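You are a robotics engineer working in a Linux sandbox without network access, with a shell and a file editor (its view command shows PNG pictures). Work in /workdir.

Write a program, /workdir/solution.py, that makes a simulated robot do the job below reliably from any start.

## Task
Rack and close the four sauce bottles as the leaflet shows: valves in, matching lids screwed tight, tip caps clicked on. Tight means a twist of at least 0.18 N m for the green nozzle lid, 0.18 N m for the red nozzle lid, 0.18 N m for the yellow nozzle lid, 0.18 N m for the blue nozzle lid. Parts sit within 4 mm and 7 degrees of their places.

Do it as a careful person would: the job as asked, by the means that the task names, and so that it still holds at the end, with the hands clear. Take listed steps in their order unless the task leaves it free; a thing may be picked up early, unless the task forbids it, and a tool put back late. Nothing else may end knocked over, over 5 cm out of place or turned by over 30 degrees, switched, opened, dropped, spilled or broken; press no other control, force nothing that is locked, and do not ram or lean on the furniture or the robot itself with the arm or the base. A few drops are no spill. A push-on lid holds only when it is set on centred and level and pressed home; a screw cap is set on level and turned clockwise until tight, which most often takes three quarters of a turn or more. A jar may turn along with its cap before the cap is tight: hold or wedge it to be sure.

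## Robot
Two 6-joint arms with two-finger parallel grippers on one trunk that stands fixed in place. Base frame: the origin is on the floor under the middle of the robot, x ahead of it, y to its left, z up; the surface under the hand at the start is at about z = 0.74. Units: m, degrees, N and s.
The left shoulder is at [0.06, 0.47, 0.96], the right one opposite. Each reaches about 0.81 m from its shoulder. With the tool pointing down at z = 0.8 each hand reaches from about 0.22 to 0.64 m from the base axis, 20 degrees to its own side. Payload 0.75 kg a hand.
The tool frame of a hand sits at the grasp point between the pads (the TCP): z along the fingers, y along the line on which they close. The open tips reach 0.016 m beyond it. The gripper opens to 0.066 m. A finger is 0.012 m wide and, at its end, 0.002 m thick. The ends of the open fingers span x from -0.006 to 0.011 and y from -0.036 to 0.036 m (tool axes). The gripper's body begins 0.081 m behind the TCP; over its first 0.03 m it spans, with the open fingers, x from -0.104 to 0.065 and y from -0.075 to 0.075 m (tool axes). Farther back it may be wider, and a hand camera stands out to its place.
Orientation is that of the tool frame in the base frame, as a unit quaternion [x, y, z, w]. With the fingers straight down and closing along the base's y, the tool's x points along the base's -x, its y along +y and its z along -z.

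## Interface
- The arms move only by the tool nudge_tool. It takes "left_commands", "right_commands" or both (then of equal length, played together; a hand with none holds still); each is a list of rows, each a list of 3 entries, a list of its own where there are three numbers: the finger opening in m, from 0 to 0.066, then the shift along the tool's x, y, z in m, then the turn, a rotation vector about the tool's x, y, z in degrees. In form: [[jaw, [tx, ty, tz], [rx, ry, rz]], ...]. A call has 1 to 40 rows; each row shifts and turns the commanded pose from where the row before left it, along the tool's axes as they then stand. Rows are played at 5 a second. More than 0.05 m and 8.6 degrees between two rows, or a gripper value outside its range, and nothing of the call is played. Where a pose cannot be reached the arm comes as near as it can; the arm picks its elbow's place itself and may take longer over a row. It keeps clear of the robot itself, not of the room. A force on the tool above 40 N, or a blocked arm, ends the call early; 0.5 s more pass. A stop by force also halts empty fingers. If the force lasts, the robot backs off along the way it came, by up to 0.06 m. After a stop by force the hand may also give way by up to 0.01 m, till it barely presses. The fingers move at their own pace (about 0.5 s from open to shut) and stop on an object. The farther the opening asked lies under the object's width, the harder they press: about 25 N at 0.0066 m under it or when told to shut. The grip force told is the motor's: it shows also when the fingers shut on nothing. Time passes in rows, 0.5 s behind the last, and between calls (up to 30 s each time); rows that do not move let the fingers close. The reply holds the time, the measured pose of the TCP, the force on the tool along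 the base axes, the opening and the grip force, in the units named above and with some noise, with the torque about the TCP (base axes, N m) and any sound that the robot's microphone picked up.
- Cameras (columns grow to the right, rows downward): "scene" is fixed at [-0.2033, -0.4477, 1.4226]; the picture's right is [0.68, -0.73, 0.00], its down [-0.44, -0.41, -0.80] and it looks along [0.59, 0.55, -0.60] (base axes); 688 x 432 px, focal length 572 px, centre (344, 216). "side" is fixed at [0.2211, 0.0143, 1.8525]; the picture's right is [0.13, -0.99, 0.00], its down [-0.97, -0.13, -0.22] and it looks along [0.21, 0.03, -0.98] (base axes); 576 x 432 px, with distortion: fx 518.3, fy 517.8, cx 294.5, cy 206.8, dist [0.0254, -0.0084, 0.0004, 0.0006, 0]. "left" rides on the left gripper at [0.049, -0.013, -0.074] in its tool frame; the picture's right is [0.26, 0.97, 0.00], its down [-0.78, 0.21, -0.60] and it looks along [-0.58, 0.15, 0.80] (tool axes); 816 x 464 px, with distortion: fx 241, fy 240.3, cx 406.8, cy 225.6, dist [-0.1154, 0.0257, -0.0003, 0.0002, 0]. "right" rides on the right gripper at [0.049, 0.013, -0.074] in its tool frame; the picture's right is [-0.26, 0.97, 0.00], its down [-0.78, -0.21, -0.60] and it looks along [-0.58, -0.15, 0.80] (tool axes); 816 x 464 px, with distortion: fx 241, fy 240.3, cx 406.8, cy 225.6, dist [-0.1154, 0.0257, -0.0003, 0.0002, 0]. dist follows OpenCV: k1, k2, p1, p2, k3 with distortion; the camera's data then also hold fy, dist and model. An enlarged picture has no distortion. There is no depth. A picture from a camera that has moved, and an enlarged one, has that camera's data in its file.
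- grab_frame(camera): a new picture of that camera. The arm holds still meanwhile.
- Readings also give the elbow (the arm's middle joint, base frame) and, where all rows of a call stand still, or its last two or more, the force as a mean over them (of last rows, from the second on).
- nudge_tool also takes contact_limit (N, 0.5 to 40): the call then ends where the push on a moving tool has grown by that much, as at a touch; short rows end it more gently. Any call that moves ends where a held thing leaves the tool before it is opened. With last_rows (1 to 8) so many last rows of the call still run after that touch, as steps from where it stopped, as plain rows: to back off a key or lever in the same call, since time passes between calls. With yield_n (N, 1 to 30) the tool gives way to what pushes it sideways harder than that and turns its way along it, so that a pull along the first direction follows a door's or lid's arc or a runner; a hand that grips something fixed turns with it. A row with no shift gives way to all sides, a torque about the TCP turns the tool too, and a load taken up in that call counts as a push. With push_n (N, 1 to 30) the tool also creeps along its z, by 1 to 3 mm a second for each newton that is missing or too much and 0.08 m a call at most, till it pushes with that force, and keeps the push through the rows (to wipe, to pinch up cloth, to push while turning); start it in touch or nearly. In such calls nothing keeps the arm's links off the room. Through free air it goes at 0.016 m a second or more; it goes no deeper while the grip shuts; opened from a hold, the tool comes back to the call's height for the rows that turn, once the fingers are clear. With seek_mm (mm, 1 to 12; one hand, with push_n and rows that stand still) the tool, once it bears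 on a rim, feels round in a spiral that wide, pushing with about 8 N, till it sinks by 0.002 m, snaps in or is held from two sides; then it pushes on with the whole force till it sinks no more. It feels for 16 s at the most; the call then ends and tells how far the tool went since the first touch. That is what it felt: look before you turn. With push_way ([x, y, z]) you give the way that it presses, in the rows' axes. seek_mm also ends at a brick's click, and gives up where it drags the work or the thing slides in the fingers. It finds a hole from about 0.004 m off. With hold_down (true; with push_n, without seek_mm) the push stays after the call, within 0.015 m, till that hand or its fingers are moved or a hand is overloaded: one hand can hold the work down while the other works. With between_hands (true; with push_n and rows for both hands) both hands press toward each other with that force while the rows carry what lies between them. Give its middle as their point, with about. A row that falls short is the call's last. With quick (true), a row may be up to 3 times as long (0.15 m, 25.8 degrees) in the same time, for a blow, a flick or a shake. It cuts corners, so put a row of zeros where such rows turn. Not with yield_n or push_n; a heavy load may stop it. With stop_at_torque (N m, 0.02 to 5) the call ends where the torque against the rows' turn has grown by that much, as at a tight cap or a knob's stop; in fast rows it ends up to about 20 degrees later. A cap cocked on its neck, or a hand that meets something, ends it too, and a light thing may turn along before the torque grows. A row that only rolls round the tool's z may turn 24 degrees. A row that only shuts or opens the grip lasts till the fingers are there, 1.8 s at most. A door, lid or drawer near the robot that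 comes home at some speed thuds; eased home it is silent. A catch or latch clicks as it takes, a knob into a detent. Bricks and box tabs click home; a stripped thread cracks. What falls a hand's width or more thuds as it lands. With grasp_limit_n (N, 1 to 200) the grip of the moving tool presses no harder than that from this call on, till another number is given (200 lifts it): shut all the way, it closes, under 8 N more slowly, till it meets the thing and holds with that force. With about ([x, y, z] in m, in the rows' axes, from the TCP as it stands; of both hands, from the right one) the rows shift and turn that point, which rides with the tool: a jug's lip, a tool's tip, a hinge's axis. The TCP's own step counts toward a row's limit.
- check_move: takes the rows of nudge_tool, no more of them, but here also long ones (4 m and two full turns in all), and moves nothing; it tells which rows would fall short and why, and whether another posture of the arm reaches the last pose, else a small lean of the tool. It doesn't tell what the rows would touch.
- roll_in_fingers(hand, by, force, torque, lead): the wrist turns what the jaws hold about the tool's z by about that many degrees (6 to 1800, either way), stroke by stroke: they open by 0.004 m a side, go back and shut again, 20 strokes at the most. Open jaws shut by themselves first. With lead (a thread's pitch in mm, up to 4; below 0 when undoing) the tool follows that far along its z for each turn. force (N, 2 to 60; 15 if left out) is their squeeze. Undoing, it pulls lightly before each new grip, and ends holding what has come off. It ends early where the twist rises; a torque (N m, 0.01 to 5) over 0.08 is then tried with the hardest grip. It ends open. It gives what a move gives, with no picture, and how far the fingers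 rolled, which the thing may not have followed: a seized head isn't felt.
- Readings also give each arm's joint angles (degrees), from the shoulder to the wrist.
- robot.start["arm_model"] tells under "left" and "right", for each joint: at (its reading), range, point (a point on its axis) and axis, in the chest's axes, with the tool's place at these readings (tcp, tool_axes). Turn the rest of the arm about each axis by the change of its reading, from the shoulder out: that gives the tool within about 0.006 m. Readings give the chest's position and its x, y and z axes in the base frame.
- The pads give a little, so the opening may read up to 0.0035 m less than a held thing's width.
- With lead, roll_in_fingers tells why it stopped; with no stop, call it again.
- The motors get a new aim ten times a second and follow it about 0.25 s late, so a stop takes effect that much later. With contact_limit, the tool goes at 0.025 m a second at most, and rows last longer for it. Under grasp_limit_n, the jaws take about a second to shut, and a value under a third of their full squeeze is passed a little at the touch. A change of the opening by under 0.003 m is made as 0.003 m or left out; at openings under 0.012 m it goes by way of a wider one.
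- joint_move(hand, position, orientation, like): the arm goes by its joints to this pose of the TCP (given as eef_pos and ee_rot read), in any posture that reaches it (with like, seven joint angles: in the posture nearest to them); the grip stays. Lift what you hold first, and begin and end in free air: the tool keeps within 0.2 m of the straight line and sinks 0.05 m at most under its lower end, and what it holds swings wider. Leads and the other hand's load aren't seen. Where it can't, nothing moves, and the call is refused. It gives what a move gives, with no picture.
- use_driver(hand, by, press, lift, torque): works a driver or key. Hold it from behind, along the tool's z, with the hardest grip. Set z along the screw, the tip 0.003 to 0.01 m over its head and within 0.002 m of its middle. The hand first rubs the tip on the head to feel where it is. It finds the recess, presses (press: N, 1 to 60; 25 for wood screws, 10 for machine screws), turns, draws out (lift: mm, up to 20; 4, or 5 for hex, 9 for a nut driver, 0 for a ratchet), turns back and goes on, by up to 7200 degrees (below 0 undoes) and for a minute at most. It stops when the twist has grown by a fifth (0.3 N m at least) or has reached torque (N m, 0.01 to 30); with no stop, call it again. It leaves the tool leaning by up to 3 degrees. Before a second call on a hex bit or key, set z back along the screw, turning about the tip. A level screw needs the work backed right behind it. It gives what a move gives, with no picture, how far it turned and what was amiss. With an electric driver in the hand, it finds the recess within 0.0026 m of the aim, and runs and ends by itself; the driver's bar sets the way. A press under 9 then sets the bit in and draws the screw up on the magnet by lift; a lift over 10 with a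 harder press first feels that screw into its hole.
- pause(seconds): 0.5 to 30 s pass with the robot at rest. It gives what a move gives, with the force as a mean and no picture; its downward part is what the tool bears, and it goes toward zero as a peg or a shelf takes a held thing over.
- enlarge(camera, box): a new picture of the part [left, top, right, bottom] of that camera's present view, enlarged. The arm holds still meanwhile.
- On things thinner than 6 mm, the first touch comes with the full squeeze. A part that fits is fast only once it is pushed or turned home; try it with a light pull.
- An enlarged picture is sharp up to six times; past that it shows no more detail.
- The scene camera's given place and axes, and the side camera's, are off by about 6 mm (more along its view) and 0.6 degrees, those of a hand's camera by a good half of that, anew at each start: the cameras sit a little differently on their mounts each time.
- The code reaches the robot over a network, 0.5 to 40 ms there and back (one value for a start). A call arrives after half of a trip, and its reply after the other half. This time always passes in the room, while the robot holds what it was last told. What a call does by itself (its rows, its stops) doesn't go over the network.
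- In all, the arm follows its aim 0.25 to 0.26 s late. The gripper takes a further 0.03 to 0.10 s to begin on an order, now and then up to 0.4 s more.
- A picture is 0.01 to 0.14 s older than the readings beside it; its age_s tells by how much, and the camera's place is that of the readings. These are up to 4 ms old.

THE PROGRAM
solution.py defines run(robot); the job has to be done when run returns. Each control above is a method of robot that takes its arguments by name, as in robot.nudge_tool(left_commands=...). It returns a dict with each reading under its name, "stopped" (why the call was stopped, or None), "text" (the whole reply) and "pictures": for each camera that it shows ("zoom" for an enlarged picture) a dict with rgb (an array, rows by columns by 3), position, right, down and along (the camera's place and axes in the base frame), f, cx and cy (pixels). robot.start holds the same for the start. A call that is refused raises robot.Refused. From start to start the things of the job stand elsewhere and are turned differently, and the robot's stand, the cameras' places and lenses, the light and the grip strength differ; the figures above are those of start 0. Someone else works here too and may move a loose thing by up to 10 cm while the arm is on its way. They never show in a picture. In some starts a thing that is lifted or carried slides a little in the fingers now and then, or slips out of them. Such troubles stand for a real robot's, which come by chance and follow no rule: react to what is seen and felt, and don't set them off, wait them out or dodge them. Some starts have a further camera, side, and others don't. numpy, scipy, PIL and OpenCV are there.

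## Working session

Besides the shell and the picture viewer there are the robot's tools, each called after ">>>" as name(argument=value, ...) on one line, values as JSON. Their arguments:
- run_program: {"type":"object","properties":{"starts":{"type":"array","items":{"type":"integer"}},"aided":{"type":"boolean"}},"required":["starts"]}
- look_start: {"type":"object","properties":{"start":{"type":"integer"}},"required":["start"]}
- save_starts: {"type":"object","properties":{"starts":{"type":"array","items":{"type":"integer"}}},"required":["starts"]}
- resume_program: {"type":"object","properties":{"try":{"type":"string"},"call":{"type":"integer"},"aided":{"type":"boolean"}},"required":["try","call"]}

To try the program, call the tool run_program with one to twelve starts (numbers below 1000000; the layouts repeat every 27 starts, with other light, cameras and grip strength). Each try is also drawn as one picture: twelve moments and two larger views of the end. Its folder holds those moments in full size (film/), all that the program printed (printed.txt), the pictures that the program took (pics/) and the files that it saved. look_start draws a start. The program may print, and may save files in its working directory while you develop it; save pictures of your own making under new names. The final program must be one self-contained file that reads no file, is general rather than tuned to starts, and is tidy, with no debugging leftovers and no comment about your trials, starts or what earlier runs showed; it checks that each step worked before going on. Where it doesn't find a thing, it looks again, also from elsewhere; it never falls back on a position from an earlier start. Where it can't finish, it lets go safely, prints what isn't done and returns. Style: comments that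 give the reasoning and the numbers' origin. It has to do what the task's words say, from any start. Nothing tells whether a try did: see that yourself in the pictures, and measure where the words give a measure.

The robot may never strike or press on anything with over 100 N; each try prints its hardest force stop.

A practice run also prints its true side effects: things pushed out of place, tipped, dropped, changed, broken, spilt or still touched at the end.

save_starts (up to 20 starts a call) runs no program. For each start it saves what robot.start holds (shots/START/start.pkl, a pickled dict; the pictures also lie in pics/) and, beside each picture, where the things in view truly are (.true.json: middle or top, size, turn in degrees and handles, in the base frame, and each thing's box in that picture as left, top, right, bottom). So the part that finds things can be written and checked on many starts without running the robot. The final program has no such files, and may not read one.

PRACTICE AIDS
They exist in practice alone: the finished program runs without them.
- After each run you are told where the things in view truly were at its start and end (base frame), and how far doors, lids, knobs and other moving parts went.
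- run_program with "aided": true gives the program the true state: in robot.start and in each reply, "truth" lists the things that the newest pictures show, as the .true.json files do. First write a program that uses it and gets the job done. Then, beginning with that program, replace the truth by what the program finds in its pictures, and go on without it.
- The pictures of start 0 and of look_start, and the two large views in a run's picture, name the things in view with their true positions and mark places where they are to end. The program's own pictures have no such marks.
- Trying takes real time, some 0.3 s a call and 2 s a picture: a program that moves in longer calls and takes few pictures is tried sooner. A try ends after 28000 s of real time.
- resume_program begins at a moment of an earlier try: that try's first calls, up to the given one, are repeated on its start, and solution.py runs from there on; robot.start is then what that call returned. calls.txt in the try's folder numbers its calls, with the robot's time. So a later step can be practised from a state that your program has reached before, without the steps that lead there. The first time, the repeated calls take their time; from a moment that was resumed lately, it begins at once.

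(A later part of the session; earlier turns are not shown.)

```bash
cd /workdir && cat src/d_arm.py src/h_work.py
```

```text
# ----------------------------------------------------------------------- arms

HANDS = ("left", "right")
OPEN = 0.066
# The degrees by which a hand may be tilted from straight down; backward, to get at things close to the arm's foot.
TILTS = np.arange(-30, 61, 5)
# Degrees by which each joint's aim must lead it before it slides, backward and forward, and
# what each N m of the arm's weight adds to that; measured by stepping the joints to and fro.
SLACK = np.radians([[-0.17, -0.32, 0, -0.2, -0.05, -0.18], [0.17, 0.1, 0.25, 0.25, 0.3, 0.18]])
SLACK_PER_NM = np.radians([[0, -0.22, -0.28, 0, -0.5, 0], [0, -0.055, -0.1, 0, -0.4, 0]])
# N m per radian by which a joint's motor answers a lead of its aim.
STIFFNESS = np.array([70, 265, 227, 30, 100, 9])
# A joint nearer than this to its goal is left alone: about 0.3 mm at the fingers.
CLOSE_ENOUGH = np.radians([0.04, 0.04, 0.05, 0.1, 0.08, 0.15])


class Trouble(Exception):
    """A step did not work; the text says what was seen."""


class NoWay(Trouble):
    """An arm has not set out, since it has no free way."""


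class Chain:
    """One arm's kinematics, from the joint axes that the robot tells at the start."""

    def __init__(self, model, chest):
        self.real = [k for k, axis in enumerate(model["axis"]) if any(axis)]
        self.home = np.radians(model["at"])[self.real]
        self.limits = np.radians(model["range"])[self.real]
        self.axes = unit(np.array(model["axis"], float)[self.real])
        self.points = np.array(model["point"])[self.real] + chest
        self.tool = pose(np.add(model["tcp"], chest), Rotation.from_matrix(np.array(model["tool_axes"]).T).as_matrix())
        self.shoulder = self.points[1]

    def links(self, joints):
        """The tool's pose and each joint's point and axis at these joint angles."""
        moved, points, axes = np.eye(4), [], []
        for point, axis, angle in zip(self.points, self.axes, joints - self.home):
            points.append(moved[:3, :3] @ point + moved[:3, 3])
            axes.append(moved[:3, :3] @ axis)
            axes_turn = turn(axis * angle)
            moved = moved @ pose(point - axes_turn @ point, axes_turn)
        return moved @ self.tool, np.array(points), np.array(axes)

    def jacobian(self, joints):
        tool, points, axes = self.links(joints)
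        return tool, np.hstack([np.cross(axes, tool[:3, 3] - points), axes]).T

    def solve(self, goal, joints):
        """Joint angles near the given ones that reach the goal, and the distance left."""
        joints = np.array(joints, float)
        for _ in range(40):
            tool, slopes = self.jacobian(joints)
            miss = np.r_[goal[:3, 3] - tool[:3, 3], turn_vector(goal[:3, :3] @ tool[:3, :3].T)]
            if np.abs(miss).max() < 1e-5:
                break
            step = np.linalg.solve(slopes.T @ slopes + 1e-5 * np.eye(6), slopes.T @ miss)
            joints = np.clip(joints + step * min(1, 0.4 / np.abs(step).max()), *self.limits.T)
        return joints, np.abs(miss).max()

    def weight(self, joints):
        """Torque of the arm's own weight on each joint, for three masses of about 0.8 kg."""
        tool, points, axes = self.links(joints)
        masses = np.array([(points[1] + points[2]) / 2, (points[2] + points[4]) / 2, (points[4] + tool[:3, 3]) / 2])
        levers = np.cross(masses[None] - points[:, None], -8 * UP)
        return np.einsum("jmk,jk,jm->j", levers, axes, np.arange(6)[:, None] < [2, 3, 6])


def between(a, b, share):
    return pose(a[:3, 3] + share * (b[:3, 3] - a[:3, 3]),
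                turn(share * turn_vector(b[:3, :3] @ a[:3, :3].T)) @ a[:3, :3])


def apart(a, b):
    """Metres and degrees between two poses."""
    return np.linalg.norm(b[:3, 3] - a[:3, 3]), np.degrees(np.linalg.norm(turn_vector(b[:3, :3] @ a[:3, :3].T)))


def eased(rows):
    """Shares of a move that would take so many rows at full speed, starting and ending gently."""
    count = int(np.ceil(rows + 1.5))
    speeds = np.minimum(np.minimum(np.arange(count) + 1, np.arange(count)[::-1] + 0.5) / 2.2, 1)
    while speeds.sum() / speeds.max() < rows:
        speeds = np.insert(speeds, speeds.argmax(), speeds.max())
    return np.cumsum(speeds) / speeds.sum()


def spaced(corners, step=0.035, degrees=7.0):
    """One pose for each row along straight legs through the corners."""
    poses = []
    for a, b in zip(corners, corners[1:]):
        length, angle = apart(a, b)
        poses += [between(a, b, share) for share in eased(max(length / step, angle / degrees))]
    return poses


class Arm:
    """An arm as it truly stands. Its readings are corrected by a fitted error model, and its
    aim leads each joint by the slack that friction leaves."""

    def __init__(self, robot, hand):
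        self.robot, self.hand = robot, hand
        self.side = 1 if hand == "left" else -1
        self.chain = Chain(robot.start["arm_model"][hand], np.array(robot.start["chest position"]))
        # Joint offsets, sag of each joint per N m, and shift and turn of the arm's foot.
        self.error = np.zeros(18)
        self.bias = np.zeros(6)
        self.jaw, self.load, self.heard = OPEN, 0.0, ""
        # The thing in the fingers, its pose in the tool's frame, and the pose from which it was taken.
        self.held = self.in_hand = self.source = None
        # For each tilt, by how much room it is to be avoided since it led to trouble.
        self.dislike = np.zeros(len(TILTS))
        self.read(robot.start)
        self.aim = self.joints.copy()
        self.picture = View(robot.start["pictures"][hand])
        self.told_mounts = [inv(self.chain.links(self.joints)[0]) @ self.picture.told]
        self.mount = self.told_mounts[0]

    def read(self, reply):
        told = pose(reply[self.hand + "_eef_pos"], Rotation.from_quat(reply[self.hand + "_ee_rot"]).as_matrix())
        # The pose is told more finely than the joint angles are.
        self.angles = list(reply[self.hand + "_joint angles"])
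        self.joints = self.chain.solve(told, np.radians(self.angles)[self.chain.real])[0]
        self.width = reply[self.hand + "_width"]
        self.squeeze = reply[self.hand + "_gripper_force"]
        self.force = np.array(reply.get(self.hand + "_mean force", reply[self.hand + "_contact_force"]))
        self.moment = np.array(reply[self.hand + "_moment"])

    def foot(self, error):
        return pose(self.chain.shoulder) @ twist(error[12:]) @ pose(-self.chain.shoulder)

    def tool_at(self, joints, error=None, weight=None):
        error = self.error if error is None else error
        weight = self.chain.weight(joints) if weight is None else weight
        return self.foot(error) @ self.chain.links(joints + error[:6] + error[6:12] * weight)[0]

    @property
    def tool(self):
        return self.tool_at(self.joints)

    def joints_for(self, goal, near):
        """The readings at which the tool truly stands at the goal."""
        offsets = self.error[:6] + self.error[6:12] * self.chain.weight(near)
        true, miss = self.chain.solve(inv(self.foot(self.error)) @ goal, near + offsets)
        if miss > 3 * MM:
            raise Trouble(f"the {self.hand} arm cannot reach {goal[:3, 3].round(3)}")
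        return true - self.error[:6] - self.error[6:12] * self.chain.weight(true - offsets)

    def aims(self, poses, push=(0, 0, 0), torque=(0, 0, 0)):
        """Joint aims that lead the tool through the poses while it bears its load and
        exerts a force and a torque."""
        self.origin = last = self.joints
        aims = []
        for goal, push in zip(poses, np.broadcast_to(push, (len(poses), 3))):
            joints = self.joints_for(goal, last)
            slack = SLACK + SLACK_PER_NM * self.chain.weight(joints) + self.bias
            way = np.sign(joints - last) * (np.abs(joints - last) > CLOSE_ENOUGH)
            # A joint that is to stand still is aimed at the middle of its slack.
            last = np.where(way, joints, last)
            wrench = np.r_[np.add(push, self.load * UP), torque]
            aims.append(last + slack.mean(0) + way * (slack[1] - slack[0]) / 2
                        + self.chain.jacobian(joints)[1].T @ wrench / STIFFNESS)
            self.way, self.goal = way, last
        return aims

    def learn(self):
        """After a move through free air, lead the joints that fell short by a little more."""
        moved = (np.abs(self.goal - self.origin) > np.radians(0.15)) & (self.way != 0)
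        self.bias = 0.95 * self.bias + 0.2 * moved * np.clip(self.goal - self.joints, -0.01, 0.01)

    def rows_needed(self, aim):
        """How many rows the way to a joint aim takes. The elbow's friction reads as a force on the tool
        that grows with its speed and as the arm gets straight: 24 N even at rest when it is bent by only
        30 degrees. The pace allowed here keeps that under the 40 N at which the robot stops."""
        (a, _, _), (b, points, _) = self.chain.links(self.aim), self.chain.links(aim)
        length, angle = apart(a, b)
        bend = np.degrees(np.arccos(unit(points[2] - points[1]) @ unit(points[4] - points[2])))
        return int(max(length / 0.046, angle / 8.2, np.degrees(abs(aim - self.aim)[2]) / max(0.8, (bend - 26) / 5))) + 1

    def rows(self, aim, count):
        """So many rows of nudge_tool that lead to a joint aim."""
        poses = [self.chain.links(joints)[0] for joints in np.linspace(self.aim, aim, count + 1)]
        steps = [untwist(inv(a) @ b).round(9) for a, b in itertools.pairwise(poses)]
        self.aim = aim
        return [[float(self.jaw), step[:3].tolist(), np.degrees(step[3:]).tolist()] for step in steps]

    def anchor(self):
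        """Tell the arm its aim outright: at the start and after a stop it is not known."""
        slack = SLACK + SLACK_PER_NM * self.chain.weight(self.joints)
        self.aim = self.joints + slack.mean(0) + self.chain.jacobian(self.joints)[1][2] * self.load / STIFFNESS
        goal = self.chain.links(self.aim)[0]
        try:
            self.read(self.robot.joint_move(hand=self.hand, position=goal[:3, 3].tolist(), like=self.angles,
                                            orientation=Rotation.from_matrix(goal[:3, :3]).as_quat().tolist()))
        except self.robot.Refused:
            self.aim = self.joints

    def move(self, *corners, step=0.04, degrees=7.5):
        """Go through free air along straight legs."""
        play({self: self.aims(spaced([self.tool, *corners], step, degrees))})
        self.learn()

    def settle(self, goal, point=(0, 0, 0), across=0.7 * MM, upright=1.2 * MM):
        """Go to a near goal and correct until the point (tool axes) stands there."""
        for _ in range(5):
            miss = carry(self.tool, point) - carry(goal, point)
            if np.hypot(*miss[:2]) < across and abs(miss[2]) < upright and apart(self.tool, goal)[1] < 1:
                break
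            self.move(goal, step=0.015)

    def grip(self, jaw, **options):
        self.jaw = jaw
        play({self: []}, **options)

    def view(self, box=None):
        """A picture of the hand's camera, or of a box in it, placed by the arm's true pose."""
        if box is None:
            picture = self.robot.grab_frame(camera=self.hand)["pictures"][self.hand]
        else:
            picture = self.robot.enlarge(camera=self.hand, box=box)["pictures"]["zoom"]
        view = View(picture, gains=self.picture.gains)
        # The camera's told place is fresher and finer than the last move's readings.
        self.told_mounts.append(inv(self.chain.links(self.joints)[0]) @ view.told)
        first = self.told_mounts[0]
        usual = first @ twist(np.median([untwist(inv(first) @ m) for m in self.told_mounts], axis=0))
        self.joints = view.joints = self.chain.solve(view.told @ inv(usual), self.joints)[0]
        view.arm, view.width = self, self.width
        self.place_view(view)
        return view

    def place_view(self, view):
        tool = self.tool_at(view.joints)
        view.eye = tool @ self.mount
        view.blockers = [(block, tool @ pose((0, side * view.width / 2, 0))) for side, block in FINGERS]

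    def zoom(self, points):
        """An enlarged picture that holds these points with some room around them."""
        self.picture.eye = self.tool @ self.mount
        uv = np.clip(self.picture.project(points), 0, self.picture.size)
        size = self.picture.size
        # Past six times an enlarged picture shows no more detail.
        half = size / 2 * min(1, max(1 / 6, ((np.ptp(uv, axis=0) + 16) / size).max()))
        middle = np.clip((uv.min(0) + uv.max(0)) / 2, half, size - half)
        return self.view([int(v) for v in np.r_[middle - half, middle + half]])


def play(aims, still=1, **options):
    """Play joint aims on one arm or on both in step. Each moving row shakes the arm a
    little, so still rows follow."""
    rows = {arm: [] for arm in aims}
    for k in range(max(map(len, aims.values())) + still):
        goals = {arm: path[k] if k < len(path) else arm.aim for arm, path in aims.items()}
        count = max(arm.rows_needed(goal) for arm, goal in goals.items())
        for arm, goal in goals.items():
            rows[arm] += arm.rows(goal, count)
    robot = arm.robot
    for first in range(0, len(rows[arm]), 40):
        try:
            reply = robot.nudge_tool(**{arm.hand + "_commands": own[first:first + 40] for arm, own in rows.items()},
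                                     **options)
        except robot.Refused as refusal:
            raise Trouble(f"a move was refused: {refusal}") from None
        for arm in aims:
            arm.read(reply)
            arm.heard += reply["text"]
        if reply["stopped"]:
            raise Trouble(f"a move was stopped: {reply['stopped']}")


# ------------------------------------------------------------- choosing grips

# The point of the pads that holds things, in the tool's frame.
PAD = np.array([4.5, 0, 11]) * MM
HEADINGS = np.arange(-180, 180, 10)
# Room around the hand: the least that will do, enough to look no further, and all that is of use.
LEAST, ENOUGH, AMPLE = 2.5 * MM, 7 * MM, 15 * MM
# The width of the plate's tabs, a tight lid's foot on its bottle, and the pitch of their thread.
TAB, TIGHT_AT, PITCH = 29.8 * MM, 120.5 * MM, 4 * MM


class Handling:
    """How a kind of part is handled. In mm: how high on it the pads take it when it stands, and when
    it has toppled (waist); the height of its seat on the thing below, how far above that it begins to
    enter, and how far above it is clear of that thing. In degrees from upright, after its outline: how
    else it can come to rest, and from how far it safely drops back onto its foot. Its weight in N."""

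    def __init__(self, height, waist, seat, entry, clear, rests, rights, weight=0.0):
        self.height, self.waist, self.seat, self.entry, self.clear = np.array([height, waist, seat, entry, clear]) * MM
        self.rests, self.rights, self.weight = rests, rights, weight


# A bottle is taken by its neck, a valve by its stem, a lid by its nozzle's cone. A bottle's seat is
< truncated lines 297-353 >
...put.liking) - take.arm.dislike
                       for take, put in zip(takes, puts)]) - 5e-5 * np.abs(TILTS - 20)
    hand, k = np.unravel_index(liking.argmax(), liking.shape)
    take, put = takes[hand], puts[hand]
    return Move(take.arm, take.poses[k], put.poses[k], take.width, min(take.room[k], put.room[k]))


class Planner(Bench):
    """Chooses arms, grips and places."""

    def stack(self, place):
        return [thing for thing in self.things if thing.round and np.linalg.norm((thing.place - place)[:2]) < 0.015]

    def distances(self, points, but):
        """How far each point is from all things but these."""
        return np.min([shape.distance(carry(inv(at), points.reshape(-1, 3)))
                       for shape, at in self.bodies(but) + self.furniture[1:]], axis=0).reshape(points.shape[:-1])

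    def room(self, arm, poses, width, rise, but):
        """The room at each pose and up to rise above it. The fingertips have to come near the table, so that
        only counts for the hand's body; a nearly straight arm is unsteady, so its reach to spare counts too."""
        body = (poses[:, 2, :3] @ BODY_BALLS[:, :3].T - BODY_BALLS[:, 3]).min(1) + poses[:, 2, 3] - TABLE
        spare = np.minimum(*(posture(arm, inv(arm.foot(arm.error)) @ raised(poses, lift))[2] for lift in (0, rise)))
        room = np.minimum(body, 0.6 * spare).clip(max=AMPLE)
        obstacles = self.bodies(but) + self.furniture[1:]
        for lift in np.linspace(0, rise, 3):
            open_yet = room > -0.01
            room[open_yet] = np.minimum(room[open_yet], clearance(arm, raised(poses[open_yet], lift), jaw_for(width), obstacles))
        return room

    def choices(self, poses, width, rise, but, most=AMPLE):
        """Each arm's grips among the poses. Of a pose's room, what is more than most counts only a tenth."""
        rooms = [self.room(arm, poses, width, rise, but) for arm in self.arms]
        return [Grips(arm, poses, np.minimum(room, 0.9 * most + 0.1 * room), width) for arm, room in zip(self.arms, rooms)]

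    def grips(self, part, place, rise, but=(), most=AMPLE):
        """Each arm's grips on the part, were it to stand at that place."""
        poses = pose(place + UP * HANDLING[part.kind].height) @ GRIPS
        return self.choices(poses, width_of(part), rise, [part, *but, *self.stack(place)], most)

    def takes(self, part, place=None, but=()):
        place = part.place if place is None else place
        return self.grips(part, place, headroom(part.at(pose(place)), place[2] + HANDLING[part.kind].height), but)

    def access(self, part, but=()):
        """The room that the best grip on a part has."""
        return max(grips.room.max() for grips in self.takes(part, but=but))

    def access_later(self, part):
        """The same when its turn has come: with a full rack, and with the other loose parts gone."""
        seat, now = self.plate_seat(), self.things
        stacks = [("bottle", 0), ("lid", TIGHT_AT)][:1 + (part.kind in ("lid", "cap"))]
        self.things = [self.rack, self.leaflet, self.plate.at(seat)] + [
            Thing(kind, self.rack.frame @ pose((0, y, BASE.height + z))) for kind, z in stacks for y in SLOTS]
        room, self.things = self.access(part), now
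        return room

    def viewpoints(self, part, place):
        """Yield moves to where a hand's camera has a part of that size at that place in full view, just short
        of the fingertips: 18 degrees off the tool's z. Their lines of sight are 25 degrees apart, and if
        they can, as far from the vertical, from where a part's walls show only as a blur."""
        sight = np.array([-0.31, 0, 0.95])
        target = (0.049, 0, -0.074) + (0.14 + part.shape.height) * sight
        poses = pose(place + UP * part.shape.height / 2) @ GRIPS @ pose(PAD - target)
        sights, alike = poses[:, :3, :3] @ sight, np.cos(np.radians(25))
        most = np.where(-sights[:, 2] > alike, 1 * MM, AMPLE)
        while (move := best_move(*[self.choices(poses, OPEN, 0, [part], most)] * 2)).room > 0:
            yield move
            most[sights @ (move.take[:3, :3] @ sight) > alike] = -1

    def spots(self, part, near):
        """Free places for a part, well within the table's edges and 0.035 m apart, the nearest first. Those close
        to other things come later, and last those over 0.63 m from the shoulders, where the arms get straight."""
        grid = np.array(list(itertools.product(np.arange(-0.23, 0.17, 0.01), np.arange(-0.32, 0.38, 0.01), [0])))
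        grid = grid + self.rack.place * [1, 1, 0] + UP * TABLE
        gap = self.distances(grid + UP * 0.005, [part]) - part.shape.radius
        reach = cdist(grid[:, :2], [arm.chain.shoulder[:2] for arm in self.arms]).min(1)
        cost = np.linalg.norm((grid - near)[:, :2], axis=1) + 0.3 * (gap < 0.035) + 0.6 * (reach > 0.63)
        grid = grid[gap > 0.02][cost[gap > 0.02].argsort()]
        while len(grid):
            yield grid[0]
            grid = grid[np.linalg.norm(grid - grid[0], axis=1) > 0.035]

    def common_spots(self, part, count):
        """Spots before the rack, midway between the arms, where both get at a part easily."""
        return itertools.islice(self.spots(part, np.array([max(0.33, self.rack.place[0] - 0.2), 0, TABLE])), count)

    def plan(self, part, seat, but=()):
        """The room on a part's way to its seat, the first move of that way, and whether that goes
        to the seat itself and not to a spot where either arm can take the part anew."""
        # The camera should see the seat. With the hand tilted backward the held part hides it,
        # and past 30 degrees the hole under a bottle gets out of the picture.
        sight = np.interp(TILTS, (-5, 0, 30, 45), (-1, AMPLE, AMPLE, 5 * MM if part.kind == "bottle" else AMPLE))
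        takes = self.takes(part, but=but)
        puts = self.grips(part, seat, HANDLING[part.kind].clear, but, np.repeat(sight, len(HEADINGS)))
        move = best_move(takes, puts)
        best = (move.room, move, True)
        # A second move has its own risk, so it has to give 2 mm more room.
        hope = min(max(grips.room.max() for grips in both) for both in (takes, puts)) - 2 * MM
        for spot in self.common_spots(part, 10):
            if best[0] >= min(ENOUGH, hope):
                break
            there = self.takes(part, spot, but)
            move = best_move(takes, there)
            best = max(best, (min(move.room, best_move(there, puts).room) - 2 * MM, move, False), key=lambda way: way[0])
        return best

    def in_the_way(self, room_without, places):
        """The loose parts near these places that have to go for room_without(parts) to be enough."""
        def distance(part):
            return min(np.linalg.norm((part.place - place)[:2]) for place in places)

        away = sorted((part for part in self.loose() if part.round and not part.angle and 0.01 < distance(part) < 0.25),
                      key=distance)
        best = min(ENOUGH, room_without(away))
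        for part in away[::-1]:
            if best <= 0 or room_without([other for other in away if other is not part]) > max(0, best - 2 * MM):
                away.remove(part)
        return away

    def aside(self, part, room_without, others):
        """A move that takes a part to the nearest spot where it is in nobody's way."""
        takes, frame = self.takes(part), part.frame
        wanted, needed = np.clip([room_without([part] + others), self.access(part)], 2 * MM, ENOUGH) - 2 * MM
        for spot in itertools.islice(self.spots(part, part.place), 70):
            part.frame = level(*spot)
            helps = self.access_later(part) > ENOUGH and room_without(others) >= wanted
            part.frame = frame
            if helps:
                move = best_move(takes, self.takes(part, spot))
                if move.room > needed:
                    return move
        raise NoWay(f"the {part.name} is in the way, and there is no place for it")

    def waist_grips(self, part, bodies, but=()):
        """For each of these poses of a part: the grips on its waist, and each arm's room at them."""
        waist = HANDLING[part.kind].waist
        width = part.shape.width(waist)
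        poses = bodies[:, None] @ pose(UP * waist) @ (CAP_GRIPS if part.kind == "cap" else GRIPS_ACROSS)
        fingers, ground = finger_balls(jaw_for(width)), (bodies[0, 2, :3] @ part.shape.corners.T).min() + bodies[0, 2, 3]
        fit = (poses[..., 2, :3] @ fingers[:, :3].T - fingers[:, 3]).min(2) + poses[..., 2, 3] > ground
        room = np.full((2, *fit.shape), -1.0)
        for own, arm in zip(room, self.arms):
            own[fit] = self.room(arm, poses[fit], width, 0.05, [part, *but])
        return poses, room

    def fallen_grips(self, part, but=()):
        """The same as it lies. On its head it may be taken from any side; on its side, where level jaws
        have no room, with jaws that lean by 20 degrees, which still get past it on their way down."""
        rolls = (0, -20, 20) if part.angle % 180 else HEADINGS[::2]
        poses, room = self.waist_grips(part, np.array([part.placed()[0][1] @ level(0, 0, 0, a) for a in np.radians(rolls)]), but)
        return poses, np.where(np.abs(poses[..., 2, 1]) < 0.1, room, room.clip(max=ENOUGH))

    def rightings(self, part):
        """First moves of ways to stand a toppled part up, the best first. The hand turns it by about 90 degrees
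        at most, and not in every direction, so it may have to be laid down and taken anew on the way."""
        def toll(room):
            # Counted in moves: 5 mm of room are as risky as one more move.
            return np.where(room > 0, ((AMPLE - room) / 0.01) ** 4, np.inf)

        how, found = HANDLING[part.kind], []
        takes, room = self.fallen_grips(part)
        states = np.array(list(itertools.product(np.radians(HEADINGS[::2]), [0, how.rights / 2, how.rights, *how.rests])))
        stands = states[:, 1] <= how.rights
        for spot in itertools.chain(itertools.islice(self.spots(part, part.place), 2), self.common_spots(part, 3)):
            bodies = np.array([level(*spot, yaw) @ part.shape.resting(angle) for yaw, angle in states])
            puts, there = self.waist_grips(part, bodies)
            skins = np.array([carry(body, part.shape.skin) for body in bodies])
            there = np.minimum(there, self.distances(skins, [part]).min(1)[:, None] - 0.01)
            left = np.where(stands, 0.5 * states[:, 1] / how.rights, np.inf)
            for _ in range(2):
                onward = (toll(there) + left[:, None]).min(1, keepdims=True)
                left = np.where(stands, left, 1.5 + (toll(there) + onward).min((0, 2)))
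            total = toll(room.max(1, keepdims=True)) + toll(there) + left[:, None]
            for hand, state in zip(*np.nonzero(np.isfinite(total.min(2)))):
                grip = total[hand, state].argmin()
                take, put = takes[room[hand, :, grip].argmax(), grip], puts[state, grip]
                length, angle = apart(take, put)
                found.append((total[hand, state, grip] + 2 * length + angle / 180, Move(
                    self.arms[hand], take, put, part.shape.width(how.waist), there[hand, state, grip])))
        return [move for _, move in sorted(found, key=lambda entry: entry[0])]

    def righting(self, part):
        """The best of them for which there is a free way from the one pose to the other."""
        for move in self.rightings(part)[:20]:
            held = (part, inv(move.take) @ part.placed()[0][1])
            gaps = functools.partial(clearance, move.arm, jaw=move.width, obstacles=self.bodies([part]) + self.furniture, held=held)
            if route(raised(move.take, 0.04), raised(move.put, 0.04), gaps, self.rack.place[:2] + EDGES):
                return move
        raise NoWay(f"no hand can stand the {part.name} up")

    def plate_seat(self):
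        return self.rack.frame @ pose((0, 0, BASE.height + POST.profile[1, 1]))

    def plate_way(self):
        """The plate's poses: lifted, before the pins, over them (7 mm above their tips), and on the posts."""
        over = raised(self.plate_seat(), 0.026)
        return raised(self.plate.frame, over[2, 3] - self.plate.place[2]), pose((-0.03, 0, 0)) @ over, over, self.plate_seat()

    def plate_grips(self, but=()):
        """The room on the plate's way, and for each arm its grip across the tab at its own end."""
        corners = [self.plate.frame, *self.plate_way()]
        way = np.concatenate([along(a, b) for a, b in zip(corners, corners[1:])])
        but = [self.plate, self.rack, *but]
        rooms, grips = [self.distances(np.array([carry(frame, PLATE.skin) for frame in way]), but).min()], {}
        for arm in self.arms:
            choices = np.array([grip_pose(np.array([0, arm.side * 0.164, 0.008]), -90 * arm.side, tilt) for tilt in TILTS])
            room = self.room(arm, (way[:, None] @ choices).reshape(-1, 4, 4), TAB, 0.03, but).reshape(len(way), -1).min(0)
            # Tilted backward, the hands would meet over the plate.
            best = (room - 5e-5 * np.abs(TILTS - 25) - arm.dislike - (TILTS < 0)).argmax()
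            rooms.append(room[best])
            grips[arm] = choices[best]
        return min(rooms), grips

    def strokes(self, lid):
        """The arm and the tilt that turn a lid best, and the first and last heading of a long and of a short
        clockwise stroke. Over more than 120 degrees the arm's errors would drag the bottle about."""
        headings, found = np.arange(175, -180, -5), []
        for arm, (k, tilt) in itertools.product(self.arms, enumerate(TILTS)):
            poses = np.array([grip_pose(lid.place + UP * (cone_height(tilt) - 0.006), h, tilt) for h in headings])
            free = self.room(arm, poses, width_of(lid), 0.012, self.stack(lid.place)) > 5 * MM
            stretch = np.linalg.norm(posture(arm, poses)[1] - arm.chain.shoulder, axis=1)
            for first, end in np.flatnonzero(np.diff(np.r_[False, free, False])).reshape(-1, 2):
                best, spans = first + stretch[first:end].argmin(), []
                for steps in np.minimum((24, 8), end - 1 - first):
                    spans.append(np.clip(best - steps // 2, first, end - 1 - steps) + np.array([0, steps]))
                # An upright hand presses with less strain on its wrist; past 0.55 m the
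                # arm is so straight that its friction drowns the twist that it feels.
                worth = (2.5 * np.ptp(spans[0]) - 0.25 * abs(tilt - 5) - 500 * max(stretch[spans[1]].max() - 0.55, 0)
                         - 3000 * arm.dislike[k])
                if end - first > 4:
                    found.append((worth, arm, tilt, *headings[np.array(spans)]))
        if not found:
            raise Trouble(f"no arm has room to turn the {lid.name}")
        return max(found, key=lambda entry: entry[0])[1:]
```

```bash
cd /workdir && sed -n 1,310p src/i_job.py
```

```text
# ------------------------------------------------------------- handling parts

def holding(arm, frame):
    """The tool's pose with the held part at that pose."""
    return frame @ inv(arm.in_hand)


def foot(arm):
    return carry(arm.tool, arm.in_hand[:3, 3])


def holds(arm):
    """Whether the fingers are still held apart; the thinnest piece of any part is 8 mm wide."""
    return arm.width > 4 * MM


class Handler(Planner):
    """Takes round parts, sets them down, and stands them up when they have toppled."""

    def look_held(self, arm):
        """Find how the part sits in the fingers. They centre it between them, but it may slide or swivel."""
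        part = arm.held
        # The fingers hide much of a small part, and its shadow on them has edges of its own.
        for reach, swivel, seen in ((3 * MM, 2, SEEN), (12 * MM, 10, 0.3)):
            if not holds(arm):
                raise Trouble(f"the {part.name} is not in the fingers")
            fit = self.look(arm, part, reach, np.r_[reach, 1 * MM, reach, np.radians([0.8, swivel, 0.005])])
            if fit.share > seen:
                arm.in_hand = inv(arm.tool) @ fit.frame
                return
        raise Trouble(f"the {part.name} is not seen in the fingers")

    def grasp(self, part, move):
        """Come down on a part and shut the fingers on it; gives the tool's pose in the part's frame."""
        arm = move.arm
        if not part.angle % 180:
            part.frame = level(*part.place, yaw_of(move.take))
        grip, lift = inv(part.frame) @ move.take, headroom(part, carry(move.take, PAD)[2])
        self.park(self.other(arm))
        arm.jaw = jaw_for(move.width)
        self.travel(arm, raised(move.take, lift))
        self.locate(arm, part, 6 * MM, self.glance(arm))
        arm.move(raised(part.frame @ grip, lift - 0.005), part.frame @ grip, step=0.015)
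        self.locate(arm, part, 3 * MM)
        arm.settle(part.frame @ grip, PAD, 1 * MM, 1 * MM)
        arm.grip(0.0, still=2)
        if abs(arm.width - move.width) > 5 * MM:
            raise Trouble(f"the fingers shut to {arm.width} m on the {part.name}")
        return grip

    def fetch(self, part, move):
        """Take a part and lift it; gives the pose in which the move is to leave it."""
        arm = move.arm
        goal = move.put @ inv(self.grasp(part, move)) @ part.bodies[0][1]
        part.lay(part.placed()[0][1])
        arm.held, arm.source, arm.load = part, part.frame, HANDLING[part.kind].weight
        arm.in_hand = inv(arm.tool) @ part.frame
        arm.in_hand[1, 3] -= carry(arm.in_hand, UP * HANDLING[part.kind].waist)[1]
        self.rise(arm, 0.02)
        self.look_held(arm)
        return goal

    def lower(self, arm, goal, **options):
        """Lower the held part to a pose in which it is borne; aim 2 mm deeper, so that it does touch."""
        play({arm: arm.aims(spaced([arm.tool, holding(arm, raised(goal, -2 * MM))], 0.012))}, **options)

    def unload(self, arm):
        """From here on the part is borne by what it stands on, though the fingers are still shut."""
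        arm.held.frame, arm.held, arm.load = levelled(arm.tool @ arm.in_hand), None, 0.0

    def withdraw(self, arm, lift=0.02):
        arm.jaw = arm.jaw or jaw_for(arm.width)
        play({arm: arm.aims([arm.tool])}, still=2)
        self.rise(arm, lift)

    def relocate(self, part, move):
        """Carry an upright part to another place on the table, and see that it stands there."""
        arm, goal = move.arm, self.fetch(part, move)
        self.travel(arm, holding(arm, raised(goal, 0.02)))
        self.glance(arm)
        self.look_held(arm)
        self.lower(arm, goal)
        self.unload(arm)
        self.withdraw(arm)
        self.locate(arm, part, 4 * MM)

    def make_room(self, room_without, places):
        away = self.in_the_way(room_without, places)
        while away:
            part = away.pop(0)
            self.relocate(part, self.aside(part, room_without, away))

    def clear_behind(self):
        """Bring forward the parts that no hand will get at once the bottles stand before them."""
        for part in self.loose():
            if part.round and self.access_later(part) < min(ENOUGH, self.access(part, self.loose())) - 2 * MM:
                with contextlib.suppress(NoWay):
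                    if self.access(part) < LEAST:
                        self.make_room(functools.partial(self.access, part), [part.place])
                    move = self.aside(part, lambda but: AMPLE, [])
                    self.relocate(part, move)

    def examine(self, part, place, rests, slack=LEEWAY):
        """See from near by whether a lost part is about that place, upright or at one of the rests, and how.
        It takes two sides: from one alone, a cap that stands has the outline of one that lies."""
        def rate(guesses, reach):
            view = arm.zoom(around(np.vstack([guess.corners() for guess in guesses]), reach + 1 * MM))
            return {guess: match(view, guess, self.bodies(), reach, place[2], slack) for guess in guesses}

        scores = {}
        for move in itertools.islice(self.viewpoints(part, place), 4):
            arm = move.arm
            self.park(self.other(arm))
            arm.jaw = OPEN
            with contextlib.suppress(NoWay):
                self.travel(arm, move.take)
                if not scores:
                    rough = rate([part.at(level(*place, yaw), angle) for angle in (0, *rests) for yaw in np.radians(
                        np.arange(0, 360, 15 if angle % 180 else 360))], 0.015 + part.shape.height / 3)
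                    ranked = sorted(rough, key=rough.get, reverse=True)
                    scores = {guess: [] for angle in (0, *rests) for guess in [g for g in ranked if g.angle == angle][:4]}
                for guess, score in rate(scores, 3 * MM).items():
                    scores[guess].append(score)
                best = max(scores, key=lambda guess: np.mean(scores[guess]))
                if np.mean(scores[best]) < MATCH:
                    # Begin anew from the next side.
                    scores = {}
                elif len(scores[best]) == 2:
                    break
        if scores:
            part.lay(best.frame, best.angle)
            self.things.append(part)
        return part in self.things

    def stand_up(self, part):
        """Turn a toppled part upright again."""
        for _ in range(5):
            if self.fallen_grips(part)[1].max() < ENOUGH - 2 * MM:
                self.make_room(lambda but: self.fallen_grips(part, but)[1].max(), [part.place])
            move = self.righting(part)
            arm, goal = move.arm, self.fetch(part, move)
            self.rise(arm, 0.02)
            self.travel(arm, holding(arm, raised(goal, 0.04)))
            self.look_held(arm)
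            self.lower(arm, goal)
            self.unload(arm)
            self.lose(part)
            self.withdraw(arm, part.shape.height + 0.01)
            if not self.examine(part, np.r_[carry(goal, UP * part.shape.height / 4)[:2], TABLE], HANDLING[part.kind].rests):
                raise Trouble(f"the {part.name} is not seen where it was set down")
            if not part.angle:
                return
        raise Trouble(f"the {part.name} does not stay upright")

    def let_go(self, arm, put_back):
        """Set down what the arm holds, where it came from or else right below; open, and go up clear of everything."""
        arm.anchor()
        part = arm.held
        if part and holds(arm) and put_back:
            self.rise(arm)
            self.travel(arm, holding(arm, raised(arm.source, 0.03)))
            with contextlib.suppress(Trouble):
                self.look_held(arm)
            self.lower(arm, arm.source)
        elif part and holds(arm):
            # Anything may be below, so feel for it; with a limit above what friction alone can read.
            self.bodies()
            with contextlib.suppress(Trouble):
                self.lower(arm, raised(part.frame, TABLE - part.corners()[:, 2].min()), contact_limit=25)
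            arm.anchor()
        if part:
            self.unload(arm)
            self.lose(part)
        self.withdraw(arm, max(0.02, 0.95 - arm.tool[2, 3]))

    def recover(self):
        """Bring both arms home with empty hands, and remember the tilts at which things went wrong."""
        for arm in self.arms:
            if not arm.held and apart(arm.tool, self.home(arm))[0] < 0.03:
                continue
            arm.dislike += 3 * MM * np.exp(-((TILTS - tilt_of(arm.tool)) / 10) ** 2)
            for put_back in (True, True, False):
                try:
                    self.let_go(arm, put_back)
                    self.park(arm)
                    break
                except Trouble as trouble:
                    print(trouble)


# -------------------------------------------------------------------- the job

# The middle slots come first, while the outer ones still leave the hands room.
ORDER = ("red", "yellow", "green", "blue")
# Where a part is offered to its seat: where that is seen, twice, and then around it.
OFFERS = [np.zeros(3)] * 2 + [1.6 * MM * np.array([np.cos(a), np.sin(a), 0]) for a in np.radians([0, 180, 60, 240, 120, 300])]
# Pressed down, a bottle resists a twist with about 0.009 N m for each N: 12 N keep it still while
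# its lid runs down the thread, and with 26 N it only turns along well past the 0.18 N m asked.
LIGHT_PRESS, HARD_PRESS = 12.0, 26.0
# How much more twist than in free air the wrist must read for a lid to count as tight.
TWIST = 0.19


def ramp(arm, goal, first, last):
    """Aims that change a downward push by 3 N a row; a sudden one would overshoot."""
    pushes = np.linspace(first, last, int(abs(last - first) / 3) + 2)[1:]
    return arm.aims([goal] * len(pushes), -np.outer(pushes, UP))


def plate_end(arm, frame):
    return carry(frame, list(itertools.product((-0.036, 0.036), (0.1 * arm.side, 0.18 * arm.side), (0, 0.01))))


class Job(Handler):
    """The steps of the leaflet, each with its check."""

    def part(self, kind, colour):
        return next(part for part in self.parts if (part.kind, part.colour) == (kind, colour))

    def carrier(self, kind, colour):
        """The thing that takes a part, and the seat in that thing's frame."""
        seat = np.array([0, SLOTS[COLOURS.index(colour)] * (kind == "bottle"), HANDLING[kind].seat])
        return self.plate if kind == "bottle" else self.part("lid" if kind == "cap" else "bottle", colour), seat

    def seated(self, kind, colour):
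        """The part of that kind that has been set on at that colour's slot, or None."""
        return next((part for part in self.parts if part.kind == kind and part.on is self.carrier(kind, colour)[0]
                     and part.colour in (colour, "orange")), None)

    def is_done(self, kind, colour):
        part = self.plate if kind == "plate" else self.seated(kind, colour)
        return part is not None and part.on is not None and (part.fast or kind not in ("lid", "cap"))

    # Parts that have got lost.

    def seek_on_seat(self, part):
        """A part that was last known right over a seat of its own may well be on it."""
        for colour in COLOURS:
            carrier, seat = self.carrier(part.kind, colour)
            place = carry(carrier.frame, seat)
            if (part.colour in (colour, "orange") and carrier.on and not self.seated(part.kind, colour)
                    and np.linalg.norm((part.place - place)[:2]) < 0.025 and self.examine(part, place, [], 0.01)):
                if np.linalg.norm((part.place - place)[:2]) < 5 * MM and part.place[2] < place[2] + 4 * MM:
                    part.on = carrier
                return

    def seek_in(self, chart, tried):
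        """Look for the lost parts in a chart's views. The patches of their colours
        are examined, unless they have been tried, since they may have toppled."""
        if self.plate in self.lost() and evidence(chart.views, self.plate.at(self.plate_seat()), self.bodies()) > 0.45:
            self.join_plate()
        self.detect(chart, "plate")
        self.detect(chart, "bottle")
        for part in [part for part in self.lost() if part.round]:
            radius = part.shape.radius
            votes = chart.discs([part.colour], radius, self.bodies(), 0.7 * radius, 0)[part.colour]
            patches = [peak for peak in chart.peaks(votes, 5, radius + 0.02) if peak[0] > 0.2]
            for _, place in sorted(patches, key=lambda peak: np.linalg.norm(peak[1] - part.place) - peak[0])[:3]:
                if part in self.lost() and all(np.linalg.norm(place - old) > 0.015 for old in tried[part]):
                    tried[part].append(place)
                    on_base = BASE.covers(carry(inv(self.rack.frame), [place])[:, :2], 0)[0]
                    self.examine(part, place + UP * BASE.height * on_base, HANDLING[part.kind].rests)

    def seek(self, kind):
        """Look for each part that has got lost, and once more when the turn of its kind has come:
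        first with the arm on whose side it was, then with the other, then from elsewhere."""
        before = {part: part.place.copy() for part in self.lost() if self.sought[part] <= (part.kind == kind)}
        for part in before:
            if part.round:
                self.seek_on_seat(part)
        side = sum(place[1] - self.rack.place[1] for place in before.values())
        views, tried = [], collections.defaultdict(list)
        for lookouts, arm in itertools.product((LOOKOUTS, OVERHEADS), sorted(self.arms, key=lambda arm: -arm.side * side)):
            if before.keys() & self.lost():
                views += self.look_around(arm, lookouts)
                self.seek_in(self.chart(views), tried)
        # One that could not be examined may still be plain from afar as a part that stands.
        for small in KINDS[2:] if views else ():
            self.detect(self.chart(views), small)
        self.trusted.update({part: place for part, place in before.items() if np.linalg.norm(part.place - place) < 0.01})
        self.sought = collections.Counter({part: self.sought[part] + (part in before) for part in self.lost()})

    # The plate. Its two holes fit their pins to 0.75 mm, so each hand guides its own end.

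    def carry_plate(self, *frames):
        arms = [arm for arm in self.arms if arm.held]
        ends = [arm.tool @ arm.in_hand for arm in arms]
        way = spaced([between(ends[0], ends[-1], 0.5), *frames], 0.02, 3)
        play({arm: arm.aims([holding(arm, frame) for frame in way]) for arm in arms})

    def look_at_end(self, arm, frame, reach, degrees):
        """The plate's pose as this arm sees its own end."""
        spread = spread_of(self.plate, reach, 3 * MM, degrees)
        fit = self.look(arm, self.plate, reach, spread, plate_end(arm, frame), frame=frame)
        if fit.share < SEEN:
            self.lose(self.plate)
            raise Trouble("the plate is not seen where it was")
        return fit.frame

    def release_plate(self):
        for arm in self.arms:
            arm.held, arm.load, arm.jaw = None, 0.0, jaw_for(TAB)
        play({arm: arm.aims([arm.tool]) for arm in self.arms}, still=2)
        play({arm: arm.aims(spaced([arm.tool, raised(arm.tool, 0.03)], 0.02)) for arm in self.arms})

    def take_plate(self):
        ends = carry(self.plate.frame, np.outer(POSTS, [0, 1, 0]))
        if self.plate_grips()[0] < ENOUGH - 2 * MM:
```

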